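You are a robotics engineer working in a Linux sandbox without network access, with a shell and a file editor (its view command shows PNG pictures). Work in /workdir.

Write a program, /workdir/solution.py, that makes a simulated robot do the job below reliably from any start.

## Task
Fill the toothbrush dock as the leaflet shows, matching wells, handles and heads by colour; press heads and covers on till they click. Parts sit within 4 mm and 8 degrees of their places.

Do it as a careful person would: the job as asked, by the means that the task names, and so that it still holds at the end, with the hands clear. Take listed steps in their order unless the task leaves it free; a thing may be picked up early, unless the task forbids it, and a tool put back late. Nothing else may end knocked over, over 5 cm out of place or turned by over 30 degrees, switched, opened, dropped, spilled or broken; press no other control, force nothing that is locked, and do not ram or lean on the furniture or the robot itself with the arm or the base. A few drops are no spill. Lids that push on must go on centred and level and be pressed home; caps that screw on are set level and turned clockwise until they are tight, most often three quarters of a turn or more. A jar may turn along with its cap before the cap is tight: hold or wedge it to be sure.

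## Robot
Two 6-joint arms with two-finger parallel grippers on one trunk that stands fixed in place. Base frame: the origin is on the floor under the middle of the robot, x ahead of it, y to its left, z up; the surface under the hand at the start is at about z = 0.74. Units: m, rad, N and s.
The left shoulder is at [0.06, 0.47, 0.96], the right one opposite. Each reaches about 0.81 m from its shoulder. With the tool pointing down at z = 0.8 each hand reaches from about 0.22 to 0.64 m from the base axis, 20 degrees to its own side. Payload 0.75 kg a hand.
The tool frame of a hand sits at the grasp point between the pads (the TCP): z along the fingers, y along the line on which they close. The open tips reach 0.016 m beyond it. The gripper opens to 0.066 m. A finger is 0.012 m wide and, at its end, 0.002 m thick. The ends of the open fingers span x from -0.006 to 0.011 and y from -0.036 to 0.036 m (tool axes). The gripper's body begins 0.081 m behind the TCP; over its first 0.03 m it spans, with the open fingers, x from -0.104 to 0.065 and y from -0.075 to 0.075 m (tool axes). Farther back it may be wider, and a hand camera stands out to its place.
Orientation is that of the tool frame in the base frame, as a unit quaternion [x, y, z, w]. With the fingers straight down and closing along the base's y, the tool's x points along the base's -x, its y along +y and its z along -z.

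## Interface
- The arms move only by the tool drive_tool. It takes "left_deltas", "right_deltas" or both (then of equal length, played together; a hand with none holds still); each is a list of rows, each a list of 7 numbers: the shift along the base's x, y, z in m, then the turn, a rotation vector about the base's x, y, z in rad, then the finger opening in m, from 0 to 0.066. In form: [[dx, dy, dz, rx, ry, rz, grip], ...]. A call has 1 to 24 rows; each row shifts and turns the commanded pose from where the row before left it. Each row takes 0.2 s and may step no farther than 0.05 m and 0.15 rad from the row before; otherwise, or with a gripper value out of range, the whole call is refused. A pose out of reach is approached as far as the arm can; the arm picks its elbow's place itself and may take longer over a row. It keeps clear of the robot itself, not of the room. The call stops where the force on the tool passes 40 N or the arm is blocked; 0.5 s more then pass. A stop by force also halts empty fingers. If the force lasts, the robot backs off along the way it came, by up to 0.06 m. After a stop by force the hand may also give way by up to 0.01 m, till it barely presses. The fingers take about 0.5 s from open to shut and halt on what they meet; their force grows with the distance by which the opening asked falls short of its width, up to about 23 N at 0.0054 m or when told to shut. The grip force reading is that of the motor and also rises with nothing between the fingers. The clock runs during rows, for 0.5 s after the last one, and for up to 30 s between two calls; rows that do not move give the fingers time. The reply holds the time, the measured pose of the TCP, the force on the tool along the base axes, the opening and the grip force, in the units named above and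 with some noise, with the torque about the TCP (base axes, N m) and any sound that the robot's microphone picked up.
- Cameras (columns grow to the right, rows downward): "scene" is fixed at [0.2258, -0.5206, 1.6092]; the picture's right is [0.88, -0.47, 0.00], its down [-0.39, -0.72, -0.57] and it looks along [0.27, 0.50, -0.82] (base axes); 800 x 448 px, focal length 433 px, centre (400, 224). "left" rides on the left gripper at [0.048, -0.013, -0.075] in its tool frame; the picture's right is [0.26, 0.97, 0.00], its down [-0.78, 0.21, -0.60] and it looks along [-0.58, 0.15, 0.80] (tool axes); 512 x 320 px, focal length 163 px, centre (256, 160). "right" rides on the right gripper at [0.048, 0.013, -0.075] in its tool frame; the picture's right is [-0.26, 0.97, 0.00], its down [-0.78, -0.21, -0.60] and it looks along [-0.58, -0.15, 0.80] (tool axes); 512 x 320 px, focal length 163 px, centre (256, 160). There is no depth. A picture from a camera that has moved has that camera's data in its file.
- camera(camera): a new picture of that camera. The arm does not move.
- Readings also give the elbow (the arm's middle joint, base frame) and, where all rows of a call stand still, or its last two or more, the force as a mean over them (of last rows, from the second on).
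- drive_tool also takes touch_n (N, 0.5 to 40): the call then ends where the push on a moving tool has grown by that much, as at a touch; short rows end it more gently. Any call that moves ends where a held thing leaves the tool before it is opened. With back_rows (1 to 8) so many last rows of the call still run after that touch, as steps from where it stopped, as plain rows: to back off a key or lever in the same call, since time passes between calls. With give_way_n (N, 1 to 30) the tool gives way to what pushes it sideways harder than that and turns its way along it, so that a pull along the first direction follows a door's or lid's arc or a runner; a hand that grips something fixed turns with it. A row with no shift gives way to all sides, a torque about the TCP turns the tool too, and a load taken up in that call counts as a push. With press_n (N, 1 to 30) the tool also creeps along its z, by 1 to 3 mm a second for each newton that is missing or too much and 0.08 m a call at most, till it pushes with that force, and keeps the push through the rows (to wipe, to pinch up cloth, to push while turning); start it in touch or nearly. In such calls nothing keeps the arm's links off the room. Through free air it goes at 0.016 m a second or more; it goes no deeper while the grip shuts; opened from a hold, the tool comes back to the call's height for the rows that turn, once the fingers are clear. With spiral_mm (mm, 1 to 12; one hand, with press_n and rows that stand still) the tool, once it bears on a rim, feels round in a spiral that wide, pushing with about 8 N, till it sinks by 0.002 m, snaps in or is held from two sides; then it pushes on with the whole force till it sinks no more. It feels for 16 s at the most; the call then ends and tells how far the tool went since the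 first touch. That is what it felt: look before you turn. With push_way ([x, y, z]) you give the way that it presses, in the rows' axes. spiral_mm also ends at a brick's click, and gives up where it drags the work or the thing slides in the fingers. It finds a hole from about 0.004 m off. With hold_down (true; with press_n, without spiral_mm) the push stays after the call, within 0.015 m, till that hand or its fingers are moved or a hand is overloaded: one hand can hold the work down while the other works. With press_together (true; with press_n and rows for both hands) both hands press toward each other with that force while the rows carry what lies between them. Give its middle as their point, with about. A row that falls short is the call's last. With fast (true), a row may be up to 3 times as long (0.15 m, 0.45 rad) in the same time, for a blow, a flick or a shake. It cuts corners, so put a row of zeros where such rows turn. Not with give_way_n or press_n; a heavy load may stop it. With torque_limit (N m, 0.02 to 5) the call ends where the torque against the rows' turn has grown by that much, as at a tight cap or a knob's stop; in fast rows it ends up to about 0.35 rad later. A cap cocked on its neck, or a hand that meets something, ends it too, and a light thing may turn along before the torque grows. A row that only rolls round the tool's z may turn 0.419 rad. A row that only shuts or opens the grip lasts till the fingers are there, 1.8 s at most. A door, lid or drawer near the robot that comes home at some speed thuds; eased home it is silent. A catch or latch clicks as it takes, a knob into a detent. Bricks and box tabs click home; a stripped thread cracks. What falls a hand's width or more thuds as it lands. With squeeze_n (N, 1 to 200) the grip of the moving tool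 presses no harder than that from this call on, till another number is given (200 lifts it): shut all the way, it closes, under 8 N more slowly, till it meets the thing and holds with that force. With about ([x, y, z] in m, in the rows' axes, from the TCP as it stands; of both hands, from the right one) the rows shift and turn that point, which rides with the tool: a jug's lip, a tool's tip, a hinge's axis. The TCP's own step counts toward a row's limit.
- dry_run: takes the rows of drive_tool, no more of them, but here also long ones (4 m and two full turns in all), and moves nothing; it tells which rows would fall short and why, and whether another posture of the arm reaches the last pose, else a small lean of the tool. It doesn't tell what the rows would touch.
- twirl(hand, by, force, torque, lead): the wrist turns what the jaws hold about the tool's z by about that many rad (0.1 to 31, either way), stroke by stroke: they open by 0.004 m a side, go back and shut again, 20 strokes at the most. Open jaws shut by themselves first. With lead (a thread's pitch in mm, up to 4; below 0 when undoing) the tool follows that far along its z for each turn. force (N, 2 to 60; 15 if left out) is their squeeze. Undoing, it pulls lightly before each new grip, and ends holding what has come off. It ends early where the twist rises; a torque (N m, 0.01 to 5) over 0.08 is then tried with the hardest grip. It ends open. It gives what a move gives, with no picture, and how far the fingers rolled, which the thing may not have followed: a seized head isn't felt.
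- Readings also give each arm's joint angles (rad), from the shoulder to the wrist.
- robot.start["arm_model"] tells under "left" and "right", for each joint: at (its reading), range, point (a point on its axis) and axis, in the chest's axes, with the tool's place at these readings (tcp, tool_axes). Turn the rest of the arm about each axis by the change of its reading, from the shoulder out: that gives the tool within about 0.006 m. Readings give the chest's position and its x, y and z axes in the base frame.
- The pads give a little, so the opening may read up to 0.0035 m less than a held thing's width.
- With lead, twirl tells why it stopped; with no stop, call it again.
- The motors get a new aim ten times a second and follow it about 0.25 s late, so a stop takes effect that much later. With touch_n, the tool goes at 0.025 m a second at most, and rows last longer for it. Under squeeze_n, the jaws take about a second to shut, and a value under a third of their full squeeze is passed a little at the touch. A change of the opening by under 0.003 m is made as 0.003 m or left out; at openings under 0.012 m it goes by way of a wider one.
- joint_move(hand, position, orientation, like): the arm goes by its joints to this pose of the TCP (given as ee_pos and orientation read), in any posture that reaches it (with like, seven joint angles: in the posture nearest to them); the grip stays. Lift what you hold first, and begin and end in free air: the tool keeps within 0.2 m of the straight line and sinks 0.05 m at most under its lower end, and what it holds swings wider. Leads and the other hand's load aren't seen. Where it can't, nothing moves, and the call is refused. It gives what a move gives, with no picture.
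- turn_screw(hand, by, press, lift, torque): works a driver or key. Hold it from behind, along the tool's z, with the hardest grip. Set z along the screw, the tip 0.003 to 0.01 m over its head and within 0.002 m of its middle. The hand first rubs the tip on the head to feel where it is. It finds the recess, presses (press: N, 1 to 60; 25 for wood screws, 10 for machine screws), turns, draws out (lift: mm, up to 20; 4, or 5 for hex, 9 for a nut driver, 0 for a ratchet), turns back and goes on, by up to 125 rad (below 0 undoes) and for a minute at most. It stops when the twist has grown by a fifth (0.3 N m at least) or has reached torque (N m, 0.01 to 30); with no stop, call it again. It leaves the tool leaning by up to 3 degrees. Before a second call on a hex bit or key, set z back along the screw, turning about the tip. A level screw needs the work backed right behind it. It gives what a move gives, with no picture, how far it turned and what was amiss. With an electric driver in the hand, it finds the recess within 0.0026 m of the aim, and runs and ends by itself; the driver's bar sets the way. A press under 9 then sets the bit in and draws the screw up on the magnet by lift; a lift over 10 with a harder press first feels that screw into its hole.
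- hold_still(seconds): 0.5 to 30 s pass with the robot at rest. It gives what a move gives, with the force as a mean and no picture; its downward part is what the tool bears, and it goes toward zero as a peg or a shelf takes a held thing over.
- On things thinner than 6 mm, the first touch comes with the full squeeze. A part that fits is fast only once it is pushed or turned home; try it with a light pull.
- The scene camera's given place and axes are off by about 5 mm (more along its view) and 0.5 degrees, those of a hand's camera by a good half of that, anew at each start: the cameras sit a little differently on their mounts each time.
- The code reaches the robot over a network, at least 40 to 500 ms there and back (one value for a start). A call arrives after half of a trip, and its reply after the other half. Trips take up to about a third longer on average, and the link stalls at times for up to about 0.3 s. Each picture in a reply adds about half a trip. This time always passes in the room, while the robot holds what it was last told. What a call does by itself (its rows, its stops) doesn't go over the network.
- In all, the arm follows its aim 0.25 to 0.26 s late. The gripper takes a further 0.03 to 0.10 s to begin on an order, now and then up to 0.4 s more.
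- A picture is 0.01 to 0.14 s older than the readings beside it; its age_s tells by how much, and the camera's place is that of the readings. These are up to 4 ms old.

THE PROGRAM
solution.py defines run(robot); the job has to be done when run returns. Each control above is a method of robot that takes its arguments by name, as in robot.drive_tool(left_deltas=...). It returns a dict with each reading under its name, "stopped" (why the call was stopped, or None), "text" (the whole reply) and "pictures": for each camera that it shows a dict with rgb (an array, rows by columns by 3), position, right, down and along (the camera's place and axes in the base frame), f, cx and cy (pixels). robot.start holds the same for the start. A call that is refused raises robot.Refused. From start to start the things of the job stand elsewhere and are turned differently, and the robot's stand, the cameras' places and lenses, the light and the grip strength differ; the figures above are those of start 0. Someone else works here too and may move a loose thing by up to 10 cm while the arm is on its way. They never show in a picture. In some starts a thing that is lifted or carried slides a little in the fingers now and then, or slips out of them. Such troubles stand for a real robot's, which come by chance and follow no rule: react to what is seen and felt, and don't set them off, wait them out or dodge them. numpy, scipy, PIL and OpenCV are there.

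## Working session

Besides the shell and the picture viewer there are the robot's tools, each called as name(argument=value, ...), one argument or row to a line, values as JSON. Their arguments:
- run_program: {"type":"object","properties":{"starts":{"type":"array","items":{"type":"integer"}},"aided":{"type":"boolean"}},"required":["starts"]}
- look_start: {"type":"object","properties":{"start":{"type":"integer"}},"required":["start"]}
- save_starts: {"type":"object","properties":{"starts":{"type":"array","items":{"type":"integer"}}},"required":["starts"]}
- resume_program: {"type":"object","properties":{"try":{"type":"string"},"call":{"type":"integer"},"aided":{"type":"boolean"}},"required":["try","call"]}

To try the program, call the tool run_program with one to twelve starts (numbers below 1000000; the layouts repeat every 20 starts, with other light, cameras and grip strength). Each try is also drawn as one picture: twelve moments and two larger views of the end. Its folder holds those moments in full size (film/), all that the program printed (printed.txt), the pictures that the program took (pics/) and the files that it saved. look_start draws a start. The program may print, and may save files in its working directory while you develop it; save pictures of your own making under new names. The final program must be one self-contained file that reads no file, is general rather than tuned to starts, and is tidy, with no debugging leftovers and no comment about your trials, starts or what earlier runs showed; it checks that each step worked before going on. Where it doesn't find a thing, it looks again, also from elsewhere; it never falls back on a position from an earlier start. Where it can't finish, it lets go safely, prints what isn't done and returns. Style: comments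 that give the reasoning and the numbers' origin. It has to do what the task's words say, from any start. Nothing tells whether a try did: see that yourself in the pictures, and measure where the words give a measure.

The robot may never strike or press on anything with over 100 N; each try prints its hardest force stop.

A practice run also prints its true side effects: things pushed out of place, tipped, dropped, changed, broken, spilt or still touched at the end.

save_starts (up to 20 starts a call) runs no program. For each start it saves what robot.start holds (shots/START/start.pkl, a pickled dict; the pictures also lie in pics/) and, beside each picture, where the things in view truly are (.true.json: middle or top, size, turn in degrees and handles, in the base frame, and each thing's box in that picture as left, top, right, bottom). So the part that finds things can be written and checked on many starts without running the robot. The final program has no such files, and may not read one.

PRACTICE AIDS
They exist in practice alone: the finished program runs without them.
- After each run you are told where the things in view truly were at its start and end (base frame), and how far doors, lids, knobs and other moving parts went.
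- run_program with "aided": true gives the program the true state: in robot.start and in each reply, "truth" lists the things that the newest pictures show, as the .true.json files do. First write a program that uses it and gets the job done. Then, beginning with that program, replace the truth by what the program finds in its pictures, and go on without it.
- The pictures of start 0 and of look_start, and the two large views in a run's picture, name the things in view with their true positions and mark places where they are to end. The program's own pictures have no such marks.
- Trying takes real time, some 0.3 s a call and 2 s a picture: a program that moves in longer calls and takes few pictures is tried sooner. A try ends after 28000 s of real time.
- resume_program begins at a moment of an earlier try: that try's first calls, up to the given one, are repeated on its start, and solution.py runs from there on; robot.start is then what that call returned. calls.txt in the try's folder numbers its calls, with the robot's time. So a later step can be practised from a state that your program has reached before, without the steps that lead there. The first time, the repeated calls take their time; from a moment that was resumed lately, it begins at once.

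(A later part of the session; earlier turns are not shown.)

```bash
cd /workdir && cat src/d_search.py src/e_motion.py
```

```text
# ---------------------------------------------------------------- finding the things

# The part of the table that the hands can reach, as a grid of cells: rows along x, columns along y.
CELL = 3 * MM
CORNER = np.array([0.24, -0.66])
GRID = (184, 440)
CELLS = CORNER + CELL * np.moveaxis(np.indices(GRID), 0, -1)
DOCK_DOUBT = [0.03, 0.03, 0, 0, 0, 0.2]


def rectify(view, image, height):
    """The picture laid out on the grid at a height; black where the camera does not look."""
    plane = np.array([[0, CELL, CORNER[0]], [CELL, 0, CORNER[1]], [0, 0, height]])
    plane[:, 2] -= view.position
    mapping = np.array([[view.focal, 0, view.centre[0]], [0, view.focal, view.centre[1]], [0, 0, 1]]) @ view.axes.T @ plane
    flat = cv2.warpPerspective(image, mapping, GRID[::-1], flags=cv2.INTER_LINEAR | cv2.WARP_INVERSE_MAP)
    flat[np.add.outer(mapping[2, 1] * np.arange(GRID[0]), mapping[2, 0] * np.arange(GRID[1])) < 0.02 - mapping[2, 2]] = 0
    return flat


def sample(grid, points):
    """Values of a grid at points (x, y)."""
    return ndimage.map_coordinates(grid, np.moveaxis((points - CORNER) / CELL, -1, 0), order=1)


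def shifted_grid(grid, shift):
    """Each cell gets the value that lies `shift` (x, y) from it."""
    move = np.array([[1, 0, -shift[1] / CELL], [0, 1, -shift[0] / CELL]])
    return cv2.warpAffine(grid, move, GRID[::-1])


def peak(grid):
    cell = np.unravel_index(grid.argmax(), GRID)
    return grid[cell], CELLS[cell]


def find_rings(view):
    """The row of coloured rings in one view: its strength, and for each ring seen its colour and middle. The view may
    be some degrees off, so each ring may lie 9 mm from its place in the row."""
    shades = tones(rectify(view, view.image, TABLE + BOXES["dock"][2]))
    radius = CELL * np.hypot(*(np.indices((23, 23)) - 11))
    band, hole, beyond = (np.abs(radius - middle * MM) < half * MM for middle, half in ((20, 3), (0, 11), (30, 3)))
    kernel = band / band.sum() - hole / hole.sum() - beyond / beyond.sum()
    rings = np.array([cv2.filter2D(LOOKS[colour](*shades), -1, kernel) for colour in COLOURS])
    loose = cv2.dilate(np.maximum(rings.max(0), 0), np.ones((5, 5)))
    rows = []
    for heading in np.arange(0, 180, 4) * DEG:
        slots = np.outer(WELLS[:4] - WELLS[:4].mean(), [np.cos(heading), np.sin(heading)])
        strength, middle = peak(sum(shifted_grid(loose, slot) for slot in slots))
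        rows.append((strength, middle + slots))
    strength, slots = max(rows, key=lambda row: row[0])
    found = {}
    for slot in slots:
        near = np.linalg.norm(CELLS - slot, axis=2) < 12 * MM
        (value, middle), colour = max(((peak(ring * near), colour) for ring, colour in zip(rings, COLOURS)),
                                      key=lambda option: option[0][0])
        if value > 0.35:
            found[colour] = middle
    return strength, found


def find_dock(model, views):
    """Finds the dock by its rings, and by their middles takes the coarse errors out of the arms and cameras."""
    for view in views:
        model.aim(view)
    rows = sorted(((*find_rings(view), view) for view in views), key=lambda row: -row[0])
    whole = [rings for _, rings, _ in rows if len(rings) == 4]
    if not whole:
        return None
    # The leaflet shows rings too, but only the dock's lie at the same place in all views.
    middles = np.array([np.mean(list(rings.values()), 0) for rings in whole])
    best = (np.linalg.norm(middles[:, None] - middles, axis=2) < 0.06).sum(1).argmax()
    colours, spots = list(whole[best]), list(whole[best].values())
    rows = [(view, rings) for _, rings, view in rows
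            if len(rings) >= 2 and all(np.linalg.norm(rings[c] - whole[best][c]) < 0.08 for c in rings)]
    way, height = unit(spots[3] - spots[0]), TABLE + BOXES["dock"][2]
    dock = Thing("dock", tuple(colours), [*(middles[best] - way * WELLS[:4].mean()), TABLE],
                 about(2, np.arctan2(way[1], way[0])))
    model.add(dock, DOCK_DOUBT)
    measured = []
    for view, rings in rows:
        pixels = view.project(np.array([[*middle, height] for middle in rings.values()]))[0]
        local = [[WELLS[colours.index(colour)], 0, BOXES["dock"][2]] for colour in rings]
        measured.append((view, Edges(owner=np.full(pixels.size, len(model.things) - 1), local=np.repeat(local, 2, 0),
                                     normals=np.tile(np.eye(2), (len(pixels), 1)), distance=pixels.ravel(),
                                     group=np.arange(pixels.size))))
    start, change = model.snapshot(), np.zeros(len(model.cov))
    for reach in (80, 40, 20, 10, 8, 8):
        for _, edges in measured:
            edges.reach = np.full(len(edges.owner), reach)
        change, cov = model.solve(measured, start, change)
    model.cov = cov
    # The dock's grey body runs on for 100 mm beyond the rings at the pump's end, and for 35 mm at the other.
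    centre = dock.position + dock.axes[:, 0] * WELLS[:4].mean()
    beyond = np.array([[along, across, 0] for along in (135, 150, 165) for across in (-28, 28)]) * MM @ dock.axes.T
    longer = 0
    for view in views:
        model.aim(view)
        grey = LOOKS["grey"](*tones(rectify(view, view.image, height)))
        longer += sample(grey, (centre + beyond)[:, :2]).sum() - sample(grey, (centre - beyond)[:, :2]).sum()
    if longer < 0:
        model.remove(dock)
        dock = Thing("dock", dock.colour[::-1], 2 * centre - dock.position, dock.axes @ about(2, np.pi))
        model.add(dock, DOCK_DOUBT)
    return dock


# Heights at which the table is sliced, up to the top of a covered brush in the dock.
SLICE = 6 * MM
LEVELS = TABLE + SLICE * np.arange(0.5, 30)
SPACE = np.float32([np.dstack([CELLS, np.full(GRID, height)]) for height in LEVELS])
# What each part shows along its axis: (look, heights in mm).
MARKS = {"handle": [("own", (8, 24, 40, 56, 72, 88, 104))], "head": [("own", (3, 9, 15, 21, 27, 33))],
         "cover": [("clear", (14, 23, 32, 41, 50, 59, 69, 79)), ("bright", (4,))],
         "pump": [("red", (25, 33, 110, 120)), ("white", (60, 80))]}
LYING_DOUBT = np.r_[[5 * MM] * 3, [0.08] * 3]
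STANDING_DOUBT = np.r_[5 * MM, 5 * MM, 0.7 * MM, 0.01, 0.01, 0]


def ground(model, point):
    """The height of what a part stands on at this place."""
    for thing in model.things:
        if thing.kind in BOXES and (np.abs((point - thing.position) @ thing.axes)[:2] < thing.solid.half[:2]).all():
            return TABLE + BOXES[thing.kind][2] - WELL_DEPTH * (thing.kind == "dock")
    return TABLE


def cell_of(points):
    return np.roll((points - SPACE[0, 0, 0]) / [CELL, CELL, SLICE], 1, -1)


def silhouette(view, thing):
    mask = np.zeros(view.rgb.shape[:2], np.uint8)
    pixels, seen = view.project(thing.position + thing.solid.corners @ thing.axes.T, border=-2000)
    if seen.any():
        cv2.fillConvexPoly(mask, cv2.convexHull(pixels[seen].round().astype(np.int32)), 1)
    return mask


class Search:
    """Finds things in a set of views. A point in space belongs to a thing if all the views that show it see the thing's
    look there. Pixels of the robot and of things already known have no vote; near pixels count for more."""

    def __init__(self, model, views):
        self.model, self.views, self.rng = model, views, np.random.default_rng(0)
        self.shades = [tones(view.image) for view in views]
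        self.weights = []
        for view, shades in zip(views, self.shades):
            model.aim(view)
            pixels = np.moveaxis(np.indices(view.rgb.shape[:2])[::-1], 0, -1)
            rays = unit(np.dstack([(pixels - view.centre) / view.focal, np.ones(view.rgb.shape[:2])]) @ view.axes.T)
            pixel_size = (view.position[2] - TABLE) / np.maximum(-rays[..., 2], 0.2) / view.focal
            robot = cv2.dilate(LOOKS["black"](*shades), np.ones((3, 3)))
            self.weights.append(((1 - robot) * np.minimum(2 * MM / pixel_size, 1) ** 2).astype(np.float32))

    def match(self, look, view, shades):
        match = LOOKS[look](*shades)
        if look == "clear":
            boards = sum(silhouette(view, thing) for thing in self.model.things if thing.kind == "board")
            on_wood = cv2.erode(np.zeros(match.shape, np.uint8) + boards, np.ones((3, 3))) > 0
            match = np.where(on_wood, step(0.33 - np.abs(shades[1] - shades[0]), 0.04), match)
        return match

    def votes(self, look, levels=LEVELS):
        """The share of views that see this look, for each cell at each level."""
        total = np.zeros((len(levels), *GRID, 2), np.float32)
        for view, shades, weight in zip(self.views, self.shades, self.weights):
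            self.model.aim(view)
            known = sum(silhouette(view, thing) for thing in self.model.things if thing.kind != "board" and not thing.hand)
            weight = weight * (cv2.dilate(np.zeros(weight.shape, np.uint8) + known, np.ones((3, 3))) == 0)
            both = np.dstack([weight * self.match(look, view, shades), weight]).astype(np.float32)
            for layer, height in zip(total, levels):
                layer += rectify(view, both, height)
        return total[..., 0] / (total[..., 1] + 0.5)

    def confirm(self, options, doubt):
        """Fits each guess to the outlines, and keeps the one with most support if that is enough."""
        model, best = self.model, None
        errors, cov, before = model.errors, model.cov.copy(), model.snapshot()
        points = options[0].position + options[0].solid.corners @ options[0].axes.T
        worth = [weight[tuple(pixels[seen].astype(int).T[::-1])].sum()
                 for view, weight in zip(self.views, self.weights) for pixels, seen in [view.project(points)]]
        views = [self.views[index] for index in np.argsort(worth)[-8:]]
        for thing in options:
            model.add(thing, doubt)
            fits, due = model.update(views, (6, 3, 2), only=[thing])[thing]
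            dbg('   ', thing, thing.position * 1e3, thing.axes[:, 2], fits, due)  #dev
            if fits > max(0.3 * due, 15) and (best is None or fits > best[0]):
                best = fits, thing, model.snapshot(), model.cov.copy()
            model.remove(thing)
            model.restore(before, np.zeros(len(cov)))
            model.cov = cov.copy()
        if best:
            model.add(best[1], doubt)
            model.cov = best[3]
            model.restore(best[2], np.zeros(len(model.cov)))

    def find_boards(self):
        wood = self.votes("wood", [TABLE + BOXES["board"][2]])[0]
        offsets, guesses = CELL * np.moveaxis(np.indices((91, 91)) - 45, 0, -1), []
        for heading in np.arange(0, 180, 4) * DEG:
            beyond = (np.abs(offsets @ about(2, heading)[:2, :2]) - np.array(BOXES["board"][:2]) / 2).max(2)
            inside, border = beyond < 0, np.abs(beyond - 10 * MM) < 6 * MM
            guesses.append((cv2.filter2D(wood, -1, inside / inside.sum() - border / border.sum()), heading))
        for _ in range(2):
            free = np.ones(GRID)
            for thing in self.model.things:
                free *= thing.kind != "board" or np.linalg.norm(CELLS - thing.position[:2], axis=2) > 0.15
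            (score, middle), heading = max(((peak(grid * free), heading) for grid, heading in guesses),
                                           key=lambda guess: guess[0][0])
            dbg('board', score)  #dev
            if score < 0.3 or not self.confirm([Thing("board", None, [*middle, TABLE], about(2, heading))],
                                               [8 * MM, 8 * MM, 0, 0, 0, 0.06]):
                return

    def guess(self, shape, marks):
        """Lays a part's marks through the strongest votes in all directions, then improves the best ones at random.
        Gives the strength, foot and direction of the best."""
        def score(feet, ways):
            values = [ndimage.map_coordinates(grid, cell_of(feet[:, None] + heights[:, None] * ways[:, None]).T, order=1)
                      for grid, heights in marks]
            lowest = np.minimum(feet[:, 2], feet[:, 2] + shape.length * ways[:, 2])
            sunk = np.maximum(TABLE + shape.radius * np.hypot(*ways[:, :2].T) - lowest - 4 * MM, 0)
            return np.sqrt(np.concatenate(values)).mean(0) ** 2 + 0.05 * (ways[:, 2] > 0.99) - 20 * sunk

        grid, heights = marks[0]
        seeds = np.nonzero(grid == ndimage.maximum_filter(grid, (3, 5, 5)))
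        seeds = SPACE[seeds][np.argsort(-grid[seeds])[:16]]
        ways = unit(np.vstack([UP, self.rng.normal(size=(400, 3)) * [1, 1, 0.4]]))
        feet = (seeds[:, None, None] - heights[:, None, None] * ways).reshape(-1, 3)
        ways = np.tile(ways, (len(seeds) * len(heights), 1))
        for spread in np.array([4, 3, 2, 2, 1, 0]) * MM:
            best = np.argsort(-score(feet, ways))[:10].repeat(60)
            tops = feet[best] + shape.length * ways[best] + self.rng.normal(size=(600, 3)) * spread
            feet = feet[best] + self.rng.normal(size=(600, 3)) * spread
            ways = unit(tops - feet)
        return score(feet[:1], ways[:1])[0], feet[0], ways[0]

    def find_part(self, kind, colour):
        shape = Thing(kind, colour, np.zeros(3), EYE)
        blur = 0.4 * shape.radius / np.array([SLICE, CELL, CELL])
        marks = [(ndimage.gaussian_filter(self.votes(colour if look == "own" else look), blur, mode="constant"),
                  np.array(heights) * MM) for look, heights in MARKS[kind]]
        grid, heights = marks[0]
        for _ in range(3):
            strength, foot, way = self.guess(shape, marks)
            dbg(shape, 'strength %.2f' % strength, foot * 1e3, way)  #dev
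            if strength < 0.2:
                break
            # The votes may mistake one end for the other; the outlines decide. What is nearly upright stands.
            ends = [(foot, way), (foot + (heights[0] + heights[-1]) * way, -way)]
            if abs(way[2]) > 0.93:
                middle = foot + heights.mean() * way
                ends = [(np.r_[middle[:2], ground(self.model, middle)], UP)]
            found = self.confirm([Thing(kind, colour, foot, frame_along(way)) for foot, way in ends],
                                 LYING_DOUBT if len(ends) > 1 else STANDING_DOUBT)
            if found:
                return found
            along = np.clip((SPACE - foot) @ way, 0, shape.length)
            grid *= np.linalg.norm(SPACE - foot - along[..., None] * way, axis=3) > shape.radius
        return None
# ---------------------------------------------------------------- moving the arms

# Each joint sags by SAG times the torque of a kilogram at the elbow, at the wrist and in the hand (rad per kg m), and
# friction stops it short of its command by PLAY and a share of that sag. Fitted to commands and readings; what is left
# is random, about 0.003 rad a joint or 1 mm at the tool.
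SAG = np.array([[0, 0, 0], [15, 8, 28], [0, 24, 12], [0, 0, 77], [0, 0, 36], [0, 0, 0]]) * 1e-3
PLAY = np.array([5.2, 2.8, 6.3, 3.7, 3.7, 5.3]) * 1e-3
PLAY_SHARE = np.array([0, 0.51, 0.23, 0.1, 0.1, 0])
# The joints' stiffness (N m per rad), from the force readings while pressing on the table.
STIFFNESS = np.array([85, 240, 215, 50, 100, 50])
ROWS, ROW_SHIFT, ROW_TURN = 24, 0.045, 0.14


def sag(hand, q):
    _, axes, points, ways = chain(hand, q)
    masses = np.array([points[2], points[3], points[3] + 0.1 * axes[:, 2]])
    return np.einsum("jmk,jk,jm->j", np.cross(masses - points[:, None], -UP), ways, SAG)


def play(hand, q):
    return PLAY + PLAY_SHARE * np.abs(sag(hand, q))


class Rig:
    """The two arms. Poses are given as the joint readings wanted; drive_tool's rows add to the last command, so the
    command is tracked here, as joint angles too."""

    def __init__(self, robot):
        self.robot = robot
        self.joints, self.widths, self.command, self.grey = {}, {}, {}, {}
        self.grip = dict.fromkeys(SIDE, OPEN)
        self.adrift = set(SIDE)
        self.clicks = 0
        self.trim = {hand: np.zeros(6) for hand in SIDE}
        self.offset = {hand: np.zeros(3) for hand in SIDE}
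        self.note(robot.start)

    def note(self, reply):
        self.reply = reply
        self.clicks += "click" in reply["text"].lower()
        for hand in SIDE:
            axes = Rotation.from_quat(reply[hand + "_orientation"]).as_matrix()
            self.joints[hand] = refine_joints(hand, np.delete(reply[hand + "_joint angles"], 2),
                                              reply[hand + "_ee_pos"] + self.offset[hand], axes, (0.001, 0.2 * MM, 0.0015))
            self.widths[hand] = reply[hand + "_width"]

    def look(self, *cameras):
        """New views. A hand's picture tells its pose more finely than the readings, whose offset is learnt here."""
        pictures = {camera: self.robot.camera(camera=camera)["pictures"][camera] for camera in cameras}
        for hand in set(cameras) & set(SIDE):
            (position, axes), (offset, mount) = given_pose(pictures[hand]), camera_mount(hand)
            axes = axes @ mount.T
            position = position - axes @ offset
            self.joints[hand] = refine_joints(hand, self.joints[hand], position, axes, (0.01, 0.05 * MM, 1e-4))
            self.offset[hand] += 0.3 * (position - self.reply[hand + "_ee_pos"] - self.offset[hand])
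        views = [View(camera, pictures[camera], self.joints, self.widths, self.grey.get(camera)) for camera in cameras]
        self.grey.update({view.camera: view.grey for view in views})
        return views

    def rest(self, hand, q):
        """The command that holds the arm at q with no help from friction, so that it does not creep."""
        return q - sag(hand, q) - self.trim[hand]

    def anchor(self, hand, q):
        """Goes to q by joint_move, which sets the command anew where it is not known."""
        command = self.rest(hand, q)
        position, axes = chain(hand, command)[:2]
        self.note(self.robot.joint_move(hand=hand, position=position.tolist(),
                                        orientation=Rotation.from_matrix(axes).as_quat().tolist(),
                                        like=np.insert(command, 2, 0).tolist()))
        self.command[hand] = command
        if self.reply["stopped"]:
            self.halted(hand)
        self.adrift.discard(hand)

    def halted(self, hand):
        """After a stop the command is not known; the force on the tool tells it roughly, till the next anchor()."""
        q, load = self.joints[hand], np.r_[self.reply[hand + "_contact_force"], self.reply[hand + "_ft_torque"]]
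        self.command[hand] = q - sag(hand, q) - load @ jacobian(hand, q) / STIFFNESS
        self.adrift.add(hand)
        raise Trouble(f"the {hand} arm was stopped: {self.reply['stopped']}")

    def send(self, hand, commands, **options):
        """Plays joint commands, one a row."""
        for first in range(0, len(commands), ROWS):
            batch = commands[first:first + ROWS]
            positions, axes = chain(hand, np.array([self.command[hand], *batch]))[:2]
            rows = np.c_[np.diff(positions, axis=0), turn_vector(axes[1:] @ np.swapaxes(axes[:-1], 1, 2)),
                         np.full(len(batch), self.grip[hand])]
            self.note(self.robot.drive_tool(**{hand + "_deltas": rows.tolist()}, **options))
            self.command[hand] = batch[-1]
            if self.reply["stopped"]:
                self.halted(hand)

    def rows_between(self, hand, start, end, pace):
        """Joint angles on the straight way in joint space, at most `pace` times a full row apart."""
        positions, axes = chain(hand, np.linspace(start, end, 9))[:2]
        turns = turn_vector(axes[1:] @ np.swapaxes(axes[:-1], 1, 2))
        need = max(np.linalg.norm(np.diff(positions, axis=0), axis=1).max() / ROW_SHIFT,
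                   np.linalg.norm(turns, axis=1).max() / ROW_TURN, np.abs(end - start).max() / 8 / 0.2)
        return list(np.linspace(start, end, int(8 * need / pace) + 2)[1:])

    def glide(self, hand, path, pace=0.7, learn=True):
        """Follows joint waypoints. Each joint's command leads by its play, and comes back to rest at the end."""
        commands, here = [], self.joints[hand]
        for goal in path:
            lead = play(hand, goal) * np.clip((goal - here) / 0.0008, -1, 1)
            commands += [self.rest(hand, q) + lead for q in self.rows_between(hand, here, goal, pace)]
            here = goal
        # The last row is spread over four, or the arm would swing past its goal.
        last = commands.pop()
        commands += [last + share * ((commands[-1] if commands else self.command[hand]) - last) for share in (0.4, 0.12, 0, 0)]
        commands.append(self.rest(hand, here))
        commands = self.rows_between(hand, self.command[hand], commands[0], 1) + commands[1:]
        self.send(hand, commands)
        if learn:
            self.trim[hand] += 0.3 * np.clip(self.joints[hand] - here, -0.005, 0.005)

    def push(self, hand, q, force):
        """Leans from the posture q on what the tool touches. The arm is several times stiffer one way than
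        another, so press_n or a command straight down would push sideways about as hard as down and drag the dock;
        here each joint is led on by just the torque that this force needs."""
        command = self.rest(hand, q) + force @ jacobian(hand, q)[:3] / STIFFNESS
        self.send(hand, self.rows_between(hand, self.command[hand], command, 0.12) + [command])

    def fingers(self, hand, width, **options):
        self.grip[hand] = float(np.clip(width, 0, OPEN))
        self.send(hand, [self.command[hand]], **options)
```

```bash
cd /workdir && cat src/f_planning.py
```

```text
# ---------------------------------------------------------------- planning

# A finger's cross-sections in the tool frame (mm): z, x from and to, and y from and to, counted from its pad. The
# body is a set of balls (x, y, z, radius): rail, motor, wrist, the block on the -x side and the camera on the +x side.
# Both follow the task's spans and the pictures of one hand taken by the other.
FINGER_SECTIONS = np.array([[15.7, -1.5, 9.6, 0, 2], [3, -6, 11, 0, 7.7], [-20.6, -14.5, 16, 3, 19],
                            [-54, -27, 25, 7, 35], [-81, -30, 30, 7, 40]])
BODY_BALLS = np.array([[x, y, -99, 21] for x in (-12, 12) for y in (-58, -29, 0, 29, 58)]
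                      + [[0, 0, -130, 42], [0, 0, -165, 40], [0, 0, -200, 40], [-45, 0, -130, 27], [-82, -8, -102, 26],
                         [-82, 8, -102, 26], [-75, 0, -122, 28], [48, 0, -92, 22], [35, 0, -110, 22]]) * MM
ARM_RADIUS = 0.04
# Cylinders (height, radius in mm) that enclose each part.
BULK = {"handle": ((121, 14), (139, 2)), "head": ((68, 7.5),), "cover": ((84, 13),), "pump": ((126, 17),)}
# Pegs on the heads' board (x, y; height and radius), on which some covers stand.
PEGS, PEG_SIZE = np.array([[x, 32, 0] for x in (-75, -25, 25, 75)]) * MM, (19 * MM, 10 * MM)
# In passing the hand keeps this far from things, and farther from the other arm, which the robot guards itself.
MARGIN, ARM_MARGIN = 0.02, 0.05


def finger_balls():
    balls = []
    for z in (14.5, 11, 6, 0, -8, -18, -30, -45, -62):
        low, high, inner, outer = (np.interp(-z, -FINGER_SECTIONS[:, 0], column) for column in FINGER_SECTIONS.T[1:])
        radius = (outer - inner) / 2
        balls += [[x, inner + radius, z, radius] for x in np.linspace(low + radius, high - radius, 3)]
    return np.array(balls) * MM


FINGER_BALLS = finger_balls()


def arm_balls(model, hand, q, width, load=None):
    """Centres and radii of balls that enclose an arm at one posture or many: body, links, fingers and what it holds."""
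    position, axes, points, _ = model.true_chain(hand, q)
    finger = FINGER_BALLS + [0, width / 2, 0, 0]
    local = [BODY_BALLS, [[48 * MM, 13 * MM * SIDE[hand], -80 * MM, 18 * MM]], finger, finger * [1, -1, 1, 1]]
    if load:
        heights = np.linspace(0.5 * load.radius, load.length - 0.5 * load.radius, 9)
        local.append(np.c_[load.position + np.outer(heights, load.axes[:, 2]), np.full(9, load.radius)])
    local = np.concatenate(local)
    shares = np.array([[0.7, 0.3, 0], [0.35, 0.65, 0], [0, 1, 0], [0, 0.8, 0.2], [0, 0.6, 0.4], [0, 0.4, 0.6], [0, 0.2, 0.8]])
    centres = np.concatenate([shares @ points[..., 1:4, :],
                              position[..., None, :] + local[:, :3] @ np.swapaxes(axes, -1, -2)], -2)
    return centres, np.r_[np.full(len(shares), ARM_RADIUS), local[:, 3]]


def strain(q):
    """How awkward a posture is: 0 if easy, infinite near a joint's end, a stretched elbow or a straight wrist."""
    room = np.concatenate([q - JOINT_LOW, JOINT_HIGH - q, q[..., 2:3] - STRAIGHT - 0.2, np.abs(q[..., 4:5]) - 0.1], -1)
    return np.where((room > 0.12).all(-1), (np.maximum(0.4 - room, 0) ** 2).sum(-1) * 12, np.inf)


class World:
    """What one arm has to keep clear of: table, things, the leaflet behind the dock, and the other arm at the postures
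    in `others`."""

    def __init__(self, model, hand, others=(), ignore=None, table=True):
        self.model, self.hand, self.floor = model, hand, TABLE if table else -np.inf
        things = [thing for thing in model.things if not thing.hand and thing is not ignore]
        self.boxes = [thing for thing in things if thing.kind in BOXES]
        rods = [[*thing.position, *thing.axes[:, 2], height * MM, radius * MM]
                for thing in things for height, radius in BULK.get(thing.kind, ())]
        rods += [[*(thing.position + thing.axes @ peg), *UP, *PEG_SIZE] for thing in things for peg in thing.pegs]
        self.rods = np.reshape(rods, (-1, 8))
        self.far = max([0.69] + [(thing.position + thing.solid.corners @ thing.axes.T)[:, 0].max() for thing in self.boxes])
        centres, radii = arm_balls(model, OTHER[hand], np.reshape(others, (-1, 6)), OPEN)
        large = radii > 3 * MM
        self.balls = centres[:, large].reshape(-1, 3), np.tile(radii[large], len(centres))

    def distance(self, points):
        """From each of n points to the table and the things; negative inside."""
        nearest = points[:, 2] - self.floor
        for box in self.boxes:
            beyond = np.abs((points - box.position) @ box.axes - box.solid.centre) - box.solid.half
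            nearest = np.minimum(nearest, np.linalg.norm(np.maximum(beyond, 0), axis=1) + np.minimum(beyond.max(1), 0))
        feet, ways, (lengths, radii) = self.rods[:, :3], self.rods[:, 3:6], self.rods[:, 6:].T
        along = points @ ways.T - (feet * ways).sum(1)
        out = np.sqrt(np.abs(spatial.distance.cdist(points, feet, "sqeuclidean") - along ** 2)) - radii
        along = np.maximum(-along, along - lengths)
        rods = np.where((along > 0) & (out > 0), np.hypot(along, out), np.maximum(along, out))
        return np.minimum(nearest, rods.min(1, initial=np.inf))

    def clearance(self, q, width, load=None):
        """The least gap at each of n postures; minus infinity for those out of reach."""
        gaps = np.full(len(q), -np.inf)
        valid = np.nonzero(~np.isnan(q).any(1))[0]
        for batch in np.array_split(valid, len(valid) // 100 + 1):
            centres, radii = arm_balls(self.model, self.hand, q[batch], width, load)
            gap = self.distance(centres.reshape(-1, 3)).reshape(centres.shape[:2]) - radii
            large = radii > 3 * MM
            centres, radii = centres[:, large], radii[large]
            # The leaflet leans back behind the dock and is 0.27 m high.
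            leaflet = np.maximum(self.far + 0.3 * (centres[..., 2] - TABLE) - centres[..., 0], centres[..., 2] - TABLE - 0.27)
            leaflet = np.maximum(leaflet, np.abs(centres[..., 1] - 0.04) - 0.3)
            apart = spatial.distance.cdist(centres.reshape(-1, 3), self.balls[0]) - self.balls[1]
            apart = apart.min(1, initial=np.inf).reshape(centres.shape[:2]) - ARM_MARGIN + MARGIN
            gaps[batch] = np.minimum(gap.min(1), (np.minimum(leaflet, apart) - radii).min(1))
        return gaps

    def route(self, start, goal, width, load=None):
        """Joint waypoints that keep the margin, except near the two ends, where it has to grow from what it is there.
        Where the straight way is blocked, it tries ways that rise or back off first and come down last."""
        ends = np.array([start, goal])
        spots, gaps = chain(self.hand, ends)[0], self.clearance(ends, width, load)

        def free(one, other):
            q = np.linspace(one, other, int(np.abs(other - one) @ [50, 50, 40, 20, 20, 8]) + 2)
            need = (gaps - 1.5 * MM + 0.15 * spatial.distance.cdist(chain(self.hand, q)[0], spots)).min(1)
            return (self.clearance(q, width, load) >= np.minimum(need, MARGIN)).all()

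        def steps_from(q):
            position, axes = chain(self.hand, q)[:2]
            shifts = [length * way for length in (0.05, 0.11) for way in (UP, -axes[:, 2], UP - axes[:, 2])]
            steps = [*solve_joints(self.hand, position + shifts, np.tile(axes, (6, 1, 1)), q),
                     *(q + np.outer((0.15, 0.3, 0.5), [0, -1, 0.3, 0, 0, 0]))]
            return [q] + [step for step in steps if (step > JOINT_LOW + 0.1).all() and (step < JOINT_HIGH - 0.1).all()
                          and step[2] > STRAIGHT + 0.25 and free(q, step)]

        if free(start, goal):
            return [goal]
        high = [np.r_[waist, -0.3, 1.5, ends.mean(0)[3:]] for waist in np.linspace(start[0], goal[0], 3)]
        paths = [[start, one, *middle, other, goal] for one, other in itertools.product(steps_from(start), steps_from(goal))
                 for middle in ([], high[1:2], high[::2])]
        for path in sorted(paths, key=lambda path: np.abs(np.diff(path, axis=0)).max(1).sum() + 0.1 * len(path)):
            if all(free(one, other) for one, other in zip(path[1:-2], path[2:-1])):
                return [q for before, q in zip(path, path[1:]) if q is not before]
        raise Trouble(f"the {self.hand} hand finds no free way")


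# Where along its axis a part may be held (mm, the best first), and how far from the fingertips' ends the axis may lie.
GRIP_HEIGHTS = {"handle": (85, 97, 70), "head": (15, 19), "cover": (58, 68, 46, 34), "pump": (78, 88, 62)}
GRIP_POINTS = np.array([[2.5, 0, 3], [3.5, 0, 8.5], [4, 0, 11.5]]) * MM
# The fingers come in with this gap on each side, from this far back; the part is then lifted this high.
FINGER_GAP, STAND_OFF, LIFT = 5 * MM, 0.06, 0.045
SPINS = np.arange(0, 360, 12) * DEG


class Hold:
    """Ways to hold a part: its foot and its axis in the tool frame, and how much each is disliked. The part's lower
    end points to the tool's +x side, where the camera sees it, or along the fingers."""

    def __init__(self, feet, ways, cost=0):
        self.feet, self.ways, self.cost = np.atleast_2d(feet), np.atleast_2d(ways), cost

    @classmethod
    def all_for(cls, part):
        rows = [(point - height * MM * way, way, 0.15 * rank + 0.3 * depth ** 3 + 0.5 * (slant * DEG - 0.7) ** 2)
                for rank, height in enumerate(GRIP_HEIGHTS[part.kind]) for depth, point in enumerate(GRIP_POINTS)
                for slant in range(20, 125, 10) for way in [-about(1, slant * DEG)[:, 2]]]
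        return cls(*(np.array(column) for column in zip(*rows)))

    def one(self, index):
        return Hold(self.feet[index], self.ways[index])

    def tool_poses(self, foot, way):
        """The tool poses, for each hold and each spin about the part's axis, at which the part has this pose."""
        axes = frame_along(way) @ about(2, SPINS) @ np.swapaxes(frame_along(self.ways), 1, 2)[:, None]
        return foot - (axes @ self.feet[:, None, :, None])[..., 0], axes

    def aligned(self, axes, foot, way):
        """The tool pose nearest to these axes at which the part has this pose."""
        axes = swing(axes @ self.ways[0], way) @ axes
        return foot - axes @ self.feet[0], axes


def stances(world, part, holds, foot, way, rise):
    """For each hold the best posture with the part at this pose, and its cost. The same motions serve to take a part
    and to set it down: along the fingers with them open, and up by `rise` with them shut."""
    positions, axes = holds.tool_poses(foot, way)
    shape, positions, axes = positions.shape[:2], positions.reshape(-1, 3), axes.reshape(-1, 3, 3)
    width = 2 * (part.radius + FINGER_GAP)
    q = world.model.joints_for(world.hand, positions, axes)
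    awkward, tight = strain(q), np.full(len(q), np.inf)
    for back, up, opening in ((0, 0, width), (0, 1, width), (1, 0, OPEN), (0.25, 0, width), (0.55, 0, width), (0, 0.4, width)):
        live = np.isfinite(awkward) & (tight > -4 * MM)
        there = world.model.joints_for(world.hand, positions[live] - back * STAND_OFF * axes[live, :, 2] + up * rise * UP,
                                       axes[live], q[live])
        awkward[live] = np.maximum(awkward[live], strain(there) + 10 * (np.abs(there - q[live]).max(1) > 0.9))
        tight[live] = np.minimum(tight[live], world.clearance(there, opening))
    cost = awkward + (np.maximum(8 * MM - tight, 0) / (4 * MM)) ** 2 + 0.1 * q[:, 3] ** 2 + 0.03 * q[:, 5] ** 2
    cost = np.where(np.isfinite(awkward) & (tight > -4 * MM), cost, np.inf).reshape(shape)
    best = np.arange(shape[0]), cost.argmin(1)
    return cost[best], q.reshape(*shape, 6)[best]


def viewpoint(world, now, points, blinds, beside):
    """A posture from which the hand's camera sees the points well: near, clear of the balls in `blinds`, at right
    angles to the direction `beside` that they are seen from already, and not far from the posture `now`."""
    heading, tilt, sideways, distance = (grid.ravel() for grid in np.meshgrid(
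        np.arange(0, 360, 15) * DEG, np.array([30, 45, 60, 75]) * DEG, np.array([-30, 0, 30]) * DEG, (0.17, 0.22, 0.28, 0.36, 0.46)))
    axes = tool_axes(heading, tilt)
    # The band of the picture that the fingers leave free is centred 7 degrees from the tool's z, toward its -x.
    sight = (axes @ about(0, sideways) @ about(1, -7 * DEG))[..., 2]
    eyes = points.mean(0) - distance[:, None] * sight
    q = world.model.joints_for(world.hand, eyes - axes @ camera_mount(world.hand)[0], axes)
    live = np.isfinite(strain(q))
    live[live] = world.clearance(q[live], OPEN) > MARGIN + 5 * MM
    if not live.any():
        return None
    q, eyes, sight, distance = q[live], eyes[live], sight[live], distance[live]
    lines = points[:, None] + np.linspace(0.022, 0.16, 24)[:, None] * unit(eyes[:, None] - points)[:, :, None]
    lines, shape = lines.reshape(-1, 3), lines.shape[:3]
    gaps = np.minimum(world.distance(lines), (spatial.distance.cdist(lines, blinds[0]) - blinds[1]).min(1))
    hidden = (gaps.reshape(shape).min(2) < 4 * MM).mean(1)
    cost = (8 * distance + 4 * hidden + 2 * (unit(sight[:, :2]) @ unit(beside[:2])) ** 2 + sight[:, 2] ** 2
            + 0.5 * strain(q) + 0.3 * np.abs(q - now).max(1))
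    return q[cost.argmin()]
```

```bash
cd /workdir && cat src/g_job.py; cat work/dev.py work/p_all.py
```

```text
# ---------------------------------------------------------------- the job

# Poses of the right hand (x, y, z, heading and tilt in degrees; the left one mirrors them) from which the two cameras
# see the whole table from several sides, and the pose in which it waits.
SURVEY = ((0.33, -0.39, 0.99, 80, -5), (0.36, -0.57, 0.99, 80, 15), (0.59, -0.51, 1.0, 110, 5), (0.57, -0.37, 0.99, 110, -5),
          (0.52, -0.26, 0.99, 80, -5), (0.44, -0.1, 0.99, 35, -5), (0.47, -0.14, 0.99, -50, -5), (0.3, -0.15, 1.0, 10, 40))
PARK = (0.27, -0.5, 1.05, 0, 10)
# Heights of a part's foot over its seat (mm): the first is just clear of what it goes into or onto. The arm goes down
# from one to the next and checks that it got there, so that a part on a rim is never pushed more than 4 mm.
STAGES = {"handle": (29, 19, 2), "pump": (29, 19, 2), "head": (23, 14, 10), "cover": (82, 72, 13, 5)}
# Heights on a handle at which its head and its cover sit.
SEAT_HEIGHT = {"head": 120.7 * MM, "cover": 111.7 * MM}
WITHIN = np.r_[[3 * MM] * 3, [0.03] * 3]
# A plan that costs less than this has room everywhere and needs no awkward posture.
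EASY = 2.5
Plan = collections.namedtuple("Plan", "cost hand hold here there")


def stance(hand, x, y, z, heading, tilt):
    return solve_joints(hand, np.array([x, y * SIDE[hand], z]), tool_axes(heading * SIDE[hand] * DEG, tilt * DEG))


class Job:
    def __init__(self, robot):
        self.rig, self.model = Rig(robot), Model()

    def things(self, kind, colour=None):
        return [thing for thing in self.model.things if thing.kind == kind and colour in (None, thing.colour)]

    def held(self, hand):
        return next((thing for thing in self.model.things if thing.hand == hand), None)

    def pose(self, thing):
        """Foot and axis of a part in the base frame."""
        position, axes, _ = self.model.pose(thing, self.rig.joints)
        return position, axes[:, 2]

    def tool(self, hand):
        return self.model.true_chain(hand, self.rig.joints[hand])[:2]

    def seat(self, kind, carrier, colour):
        """Foot and axis of a part in its place."""
        if kind in SEAT_HEIGHT:
            return carrier.position + SEAT_HEIGHT[kind] * carrier.axes[:, 2], carrier.axes[:, 2]
        well = WELLS[carrier.colour.index(colour) if kind == "handle" else 4]
        return carrier.position + carrier.axes @ [well, 0, BOXES["dock"][2] - WELL_DEPTH], UP

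    # ------------------------------------------------------------ moving

    def travel(self, hand, goal):
        if hand in self.rig.adrift:
            self.rig.anchor(hand, self.rig.joints[hand])
        world = World(self.model, hand, [self.rig.joints[OTHER[hand]]])
        self.rig.glide(hand, world.route(self.rig.joints[hand], goal, self.rig.widths[hand], self.held(hand)))

    def slide(self, hand, position, axes, stride=12 * MM, learn=False):
        """Moves the tool straight to a true pose, by `stride` a row."""
        start, turned = self.tool(hand)
        shares = np.linspace(0, 1, int(np.linalg.norm(position - start) / stride) + 2)[1:, None]
        path = self.model.joints_for(hand, start + shares * (position - start),
                                     turn(shares * turn_vector(axes @ turned.T)) @ turned, self.rig.joints[hand])
        if np.isnan(path).any():
            raise Trouble(f"the {hand} hand cannot reach")
        self.rig.glide(hand, path, learn=learn)

    def settle(self, hand, hold, foot, way, tolerance):
        """Brings the hand to where a part so held has this pose. Every new command ends about 1 mm off at random, so
        it tries till the miss across the part's axis is within the tolerance, which eases as it goes."""
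        goal = hold.aligned(self.tool(hand)[1], foot, way)
        for attempt in range(8):
            position, axes = self.tool(hand)
            miss = position + axes @ hold.feet[0] - foot
            dbg('    settle', miss * 1e3)  #dev
            if np.linalg.norm(np.cross(miss, way)) < tolerance * (1 + 0.15 * attempt) and abs(miss @ way) < 2 * MM:
                return
            self.slide(hand, *goal, learn=True)
        raise Trouble(f"the {hand} hand does not get to its place")

    # ------------------------------------------------------------ looking

    def survey(self):
        model, views = self.model, []
        for hand in SIDE:
            self.rig.anchor(hand, stance(hand, *PARK))
        views += self.rig.look("scene")
        for hand in SIDE:
            for pose in SURVEY:
                self.travel(hand, stance(hand, *pose))
                views += self.rig.look(hand)
            self.travel(hand, stance(hand, *PARK))
        prior = model.errors, model.cov[:40, :40].copy()
        if not find_dock(model, views):
            raise Trouble("the dock is not in sight")
        model.update(views, (10, 6, 3, 2))
        search = Search(model, views)
        search.find_boards()
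        for colour in COLOURS:
            search.find_part("handle", colour)
        model.update(views, (4, 3, 2), prior=prior)
        search.find_part("pump", None)
        for colour in COLOURS:
            search.find_part("head", colour)
        for _ in COLOURS:
            search.find_part("cover", None)
        model.update(views, (4, 3, 2), prior=prior)
        for board in self.things("board"):
            # The pegs stand in a row across the board from the heads.
            spots = np.reshape([(head.position - board.position) @ board.axes for head in self.things("head")], (-1, 3))
            across = spots[(np.abs(spots) < [0.1, 0.065, 0.02]).all(1), 1]
            if len(across):
                board.pegs = PEGS * [1, -np.sign(across.mean()), 1]

    def inspect(self, things, *cameras):
        """Fits these things to new pictures; raises Trouble if one of them is not where it was."""
        model = self.model
        for thing in model.things:
            model.loosen(thing, np.array([0.3 * MM, 0.3 * MM, 0, 0, 0, 0.002]))
        views = self.rig.look(*cameras)
        support = model.update(views, (8, 4, 2))
        self.views = views  #dev
        say('  look', *[f'{thing} {support[thing].astype(int)}' for thing in things])  #dev
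        for thing in things:
            fits, due = support[thing]
            if fits < 0.3 * due:
                raise Trouble(f"the {thing} is not where it was")

    # ------------------------------------------------------------ planning

    def plan(self, part, start, goal, rise):
        """The best hand, hold and postures with which to take the part at one pose and set it at another."""
        holds = Hold(part.position, part.axes[:, 2]) if start is None else Hold.all_for(part)
        best = Plan(np.inf, None, None, None, None)
        for hand in [part.hand] if start is None else SIDE:
            world = World(self.model, hand, ignore=part)
            costs, there = stances(world, part, holds, *goal, rise)
            here = [self.rig.joints[hand]]
            if start is not None and np.isfinite(costs).any():
                taking, here = stances(world, part, holds, *start, LIFT)
                costs = costs + taking + holds.cost
            index = costs.argmin()
            if costs[index] < best.cost:
                best = Plan(costs[index], hand, holds.one(index), here[index], there[index])
        return best

    def origin(self, part):
        return None if part.hand else self.pose(part)

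    def plan_seat(self, part, carrier):
        return self.plan(part, self.origin(part), self.seat(part.kind, carrier, part.colour), STAGES[part.kind][0] * MM)

    def plan_stop(self, part, carrier):
        """A free place on the table to stand or lay the part, from which it can then be brought to its seat (if it has
        a carrier yet). Gives the cost of both moves, the plan of the first and the pose."""
        spots = np.mgrid[0.34:0.56:8j, -0.4:0.4:21j, TABLE:TABLE:1j].reshape(3, -1).T
        room = World(self.model, "left", ignore=part, table=False).distance(spots + 0.01 * UP)
        near = self.pose(part)[0] if carrier is None else (self.pose(part)[0] + 2 * carrier.position) / 3
        liking = np.minimum(room, 0.1) - 0.15 * np.abs(spots[:, 1] - near[1]) - 0.15 * np.abs(spots[:, 0] - 0.42)
        options = []
        for _ in range(6):
            spot = spots[liking.argmax()]
            if room[liking.argmax()] > 0.045:
                options.append((spot, UP))
            if room[liking.argmax()] > part.length / 2 + 0.02:
                options += [(spot + part.radius * UP - part.length / 2 * way, way) for way in about(2, SPINS[::5])[..., 0]]
            liking[np.linalg.norm(spots - spot, axis=1) < 0.07] = -np.inf
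        best = np.inf, None, None
        for goal in sorted(options, key=lambda goal: -goal[1][2]):
            plan = self.plan(part, self.origin(part), goal, LIFT)
            cost = plan.cost + 1 - goal[1][2]
            if carrier and cost < best[0]:
                cost += self.plan(part, goal, self.seat(part.kind, carrier, part.colour), STAGES[part.kind][0] * MM).cost
            if cost < best[0]:
                best = cost, plan, goal
            if best[0] < EASY:
                break
        return best

    # ------------------------------------------------------------ handling

    def watch(self, hand, points, postures):
        """Puts the idle hand where it sees the points from the side and is clear of the other's postures."""
        worker = OTHER[hand]
        axes = self.model.true_chain(worker, postures[-1])[1]
        q = viewpoint(World(self.model, hand, [self.rig.joints[worker], *postures]), self.rig.joints[hand], points,
                      arm_balls(self.model, worker, postures[-1], 0.03), axes[:, 2] - axes[:, 0])
        self.travel(hand, stance(hand, *PARK) if q is None else q)

    def take(self, part, plan):
        rig, model, hand, hold = self.rig, self.model, plan.hand, plan.hold
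        position, axes = model.true_chain(hand, plan.here)[:2]
        self.travel(hand, model.joints_for(hand, position - STAND_OFF * axes[:, 2], axes, plan.here))
        standing = part.axes[2, 2] > 0.95
        model.loosen(part, WITHIN * ([1, 1, 0.1, 0.1, 0.1, 0] if standing else [1, 1, 0.2, 0.5, 0.5, 2]))
        self.inspect([part], hand, OTHER[hand], "scene")
        self.check(part)  #dev
        rig.fingers(hand, 2 * (part.radius + FINGER_GAP))
        self.slide(hand, *hold.aligned(axes, *self.pose(part)))
        self.settle(hand, hold, *self.pose(part), 1.2 * MM)
        rig.fingers(hand, 0)
        say('  width %.1f' % (rig.widths[hand] * 1e3))  #dev
        if not -5 * MM < rig.widths[hand] - 2 * part.radius < 2 * MM:
            self.back_off(hand, part)
            raise Trouble(f"the {part} is not in the fingers")
        model.hand_over(part, hand, rig.joints)
        # The pads centre the part and turn it square to them.
        part.position[1] = 0
        part.axes = frame_along(unit(part.axes[:, 2] * [1, 0, 1]))
        model.forget(part, slice(None))
        model.loosen(part, [2 * MM, 0.4 * MM, 2 * MM, 0.015, 0.05, 0.015])
        position, axes = self.tool(hand)
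        self.slide(hand, position + LIFT * UP, axes, 8 * MM)

    def back_off(self, hand, part):
        rig = self.rig
        rig.push(hand, rig.joints[hand], 0 * UP)
        rig.fingers(hand, 2 * (part.radius + FINGER_GAP))
        if part.hand:
            self.model.hand_over(part, None, rig.joints)
        position, axes = self.tool(hand)
        self.slide(hand, position - STAND_OFF * axes[:, 2], axes)
        rig.fingers(hand, OPEN)

    def carry(self, part, plan, foot, way, height):
        """Takes the part, if it is not held yet, and brings it to `height` over a pose, with the other hand looking."""
        model, hand = self.model, plan.hand
        axes = model.true_chain(hand, plan.there)[1]
        over = model.joints_for(hand, *plan.hold.aligned(axes, foot + height * UP, way), plan.there)
        self.watch(OTHER[hand], foot + np.outer(height + np.array([-0.02, 0, 0.025]), UP),
                   [*np.linspace(plan.here, over, 4), plan.there, over])
        if not part.hand:
            self.take(part, plan)
        self.travel(hand, over)

    def lower(self, part, foot, way, height):
        """Moves the held part to `height` over a pose; tells whether it got there."""
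        hold = Hold(part.position, part.axes[:, 2])
        self.slide(part.hand, *hold.aligned(self.tool(part.hand)[1], foot + height * way, way), 4 * MM)
        say('  stage %.0f' % (height * 1e3), (self.pose(part)[0] - foot) * 1e3, np.array(self.rig.reply[part.hand + '_contact_force']))  #dev
        return (self.pose(part)[0] - foot) @ way < height + 3 * MM

    def press(self, part, foot, way, force):
        """Pushes along the seat's axis, from the height that the part has reached; gives the height after it."""
        hand, hold = part.hand, Hold(part.position, part.axes[:, 2])
        height = (self.pose(part)[0] - foot) @ way
        q = self.model.joints_for(hand, *hold.aligned(self.tool(hand)[1], foot + height * way, way), self.rig.joints[hand])
        self.rig.push(hand, q, -force * way)
        say('  push', force, (self.pose(part)[0] - foot) * 1e3, np.array(self.rig.reply[hand + '_contact_force']))  #dev
        return (self.pose(part)[0] - foot) @ way

    def set_aside(self, part, plan, goal):
        """Stands or lays the part on the table."""
        say('aside', part, plan.hand, 'cost %.2f' % plan.cost, goal[0] * 1e3, goal[1])  #dev
        hand, (foot, way) = plan.hand, goal
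        self.carry(part, plan, foot, way, LIFT)
        self.inspect([part], hand, OTHER[hand], "scene")
        hold = Hold(part.position, part.axes[:, 2])
        for height in (6 * MM, 0):
            self.slide(hand, *hold.aligned(self.tool(hand)[1], foot + height * UP, way), 5 * MM)
        self.rig.push(hand, self.rig.joints[hand], -4 * UP)
        self.back_off(hand, part)
        self.model.loosen(part, WITHIN)
        self.inspect([part], hand, OTHER[hand], "scene")
        self.check(part)  #dev

    def fit(self, part, carrier, plan):
        rig, model, hand, stages = self.rig, self.model, plan.hand, np.array(STAGES[part.kind]) * MM
        say(part, hand, 't %.0f' % rig.reply['t'], 'cost %.2f' % plan.cost, 'slant %.0f' % (angle_between(-plan.hold.ways[0], UP) / DEG), plan.hold.feet[0] * 1e3, 'q', plan.there)  #dev
        self.carry(part, plan, *self.seat(part.kind, carrier, part.colour), stages[0] + 8 * MM)
        for attempt in range(4):
            for _ in range(2):
                model.loosen(carrier, WITHIN * [0.3, 0.3, 0, 0, 0, 0.1])
                self.inspect([part, carrier], hand, OTHER[hand], "scene")
                self.check(part, carrier)  #dev
                foot, way = self.seat(part.kind, carrier, part.colour)
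                self.settle(hand, Hold(part.position, part.axes[:, 2]), foot + stages[0] * way, way, 0.8 * MM)
            if all(self.lower(part, foot, way, height) for height in stages[1:]):
                break
            self.lower(part, foot, way, stages[0])
            model.loosen(part, [MM, 0, MM, 0, 0.03, 0])
        else:
            raise Trouble(f"the {part} does not go in")
        clicks = rig.clicks
        for force in (5, 10, 15, 20, 25, 30) if part.kind in SEAT_HEIGHT else (4,):
            self.press(part, foot, way, force)
            if rig.clicks > clicks:
                break
        self.back_off(hand, part)
        model.loosen(part, WITHIN)
        model.loosen(carrier, WITHIN * [0.3, 0.3, 0, 0, 0, 0.1])
        self.inspect([part, carrier], hand, OTHER[hand], "scene")
        self.check(part, carrier)  #dev
        part.carrier = carrier

    # ------------------------------------------------------------ the steps of the leaflet

    def tasks(self, kind):
        """The pairs of loose part and carrier that are still to be joined, the seat farthest from the part's side
        first, so that the hand need not reach past what it has set."""
        dock, loose = self.things("dock")[0], [part for part in self.things(kind) if not part.carrier]
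        if kind in SEAT_HEIGHT:
            pairs = [(part, handle) for part in loose for handle in self.things("handle", part.colour)
                     if all(other.carrier is not handle for other in self.things(kind))]
        else:
            pairs = [(part, dock) for part in loose]

        def reach(part, carrier):
            shoulder = SHOULDER["left" if self.pose(part)[0][1] > 0 else "right"] * [1, 0.5, 1]
            return np.linalg.norm(self.seat(kind, carrier, part.colour)[0] - shoulder)

        return sorted(pairs, key=lambda pair: -reach(*pair))

    def step(self, kind):
        """Fits one part of this kind, or brings it a move nearer to that."""
        options = []
        for _, pairs in itertools.groupby(self.tasks(kind), key=lambda pair: (pair[1], pair[0].colour)):
            plan, part, carrier = min(((self.plan_seat(*pair), *pair) for pair in pairs), key=lambda option: option[0].cost)
            options.append((plan.cost + 0.7 * len(options), plan, part, carrier, None))
            if plan.cost > EASY + 1:
                cost, first, goal = self.plan_stop(part, carrier)
                options.append((cost + 2 + 0.7 * len(options), first, part, carrier, goal))
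            if min(option[0] for option in options) < EASY + 2:
                break
        cost, plan, part, carrier, goal = min(options, key=lambda option: option[0])
        if not np.isfinite(cost):
            raise Trouble(f"no {kind} can be reached")
        if goal:
            self.set_aside(part, plan, goal)
        else:
            self.fit(part, carrier, plan)

    def clear_dock(self):
        """Stands aside whatever leans over the wells."""
        dock = self.things("dock")[0]
        for part in self.model.things:
            if part.kind in PROFILES and not part.carrier and not part.hand:
                points = (part.position + part.solid.corners @ part.axes.T - dock.position) @ dock.axes
                if (np.abs(points[:, :2]) < dock.solid.half[:2] - 5 * MM).all(1).any():
                    cost, plan, goal = self.plan_stop(part, dock if part.kind == "pump" else None)
                    if plan:
                        self.set_aside(part, plan, goal)

    def work(self):
        self.clear_dock()
        for kind in ("handle", "head", "cover", "pump"):
            while self.tasks(kind):
                self.step(kind)
        for hand in SIDE:
            self.travel(hand, stance(hand, *PARK))
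# ---- dev hooks
import pickle as _pk, time as _time
np.set_printoptions(precision=1,suppress=True,linewidth=200)
LOG=dict(views=[],moves=[],truth={},events=[])
class Spy:
    def __init__(s,robot): s._r=robot; s.start=robot.start; s.Refused=robot.Refused; s.n=0; s.keys=set(); s.truth=robot.start.get('truth',[])
    def __getattr__(s,k):
        def f(**kw):
            s.n+=1; r=getattr(s._r,k)(**kw)
            if k!='camera':
                odd=[l for l in r['text'].split('\n') if not l.startswith(('t:','left_','right_','chest','left joints','right joints','truth'))]
                if odd: say('  !!',s.n,' | '.join(odd)[:200])
                new=set(r)-s.keys; s.keys|=new
                if new: dbg('keys',new)
            if k=='camera':
                s.truth=r.get('truth',[])
                for t in s.truth: LOG['truth'][(t['name'],tuple(t['centre']))]=t
            return r
        return f
_look,_glide=Rig.look,Rig.glide
def _l(s,*c):
    V=_look(s,*c)
    for v in V: LOG['views'].append(dict(camera=v.camera,rgb=v.rgb,f=v.focal,centre=v.centre,given=v.given,joints=v.joints,widths=v.widths,n=s.robot.n,truth=s.robot.truth))
    return V
def _g(s,hand,path,*a,**k):
    q0=s.joints[hand].copy(); tr=s.trim[hand].copy(); r=_glide(s,hand,path,*a,**k)
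    LOG['moves'].append((hand,q0,np.array(path),s.joints[hand].copy(),tr,s.command[hand].copy(),s.robot.n)); return r
Rig.look,Rig.glide=_l,_g
def dump(): _pk.dump(LOG,open('log.pkl','wb'))
_lines=open('debug.txt','w')
def dbg(*a): print(*a,file=_lines,flush=True)
def say(*a): print(*a); dbg(*a)
def _check(s,*things):
    T=list({(t['name'],tuple(t['centre'])):t for v in LOG['views'][-3:] for t in v['truth']}.values())
    for th in things:
        p,a=s.pose(th); c=p+a*(th.length/2 if th.kind not in BOXES else th.solid.half[2])
        cand=[t for t in T if th.kind==t['name'].split()[-1] and (th.colour not in COLOURS or th.colour in t['name'])]
        if cand:
            t=min(cand,key=lambda t:np.linalg.norm(c-t['centre'])); say('   vs truth',th,(c-t['centre'])*1e3,'tilt %.1f/%d'%(angle_between(a,UP)/DEG,t['tilt']),t['foot_top_z'],'hold',th.position*1e3 if th.hand else '')
    LOG['events'].append((len(LOG['views']),_pk.dumps(s.model.__dict__['errors']),[(t.kind,t.colour,t.position.copy(),t.axes.copy(),t.hand) for t in s.model.things]))
Job.check=_check
def run(robot):
    job=Job(Spy(robot))
    try:
        job.survey(); say(len(job.model.things),'things', job.rig.reply['t'])
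        job.work()
    except Exception:
        import traceback; dbg(traceback.format_exc()); print(traceback.format_exc()[-200:])
    dump()
say=dbg
```

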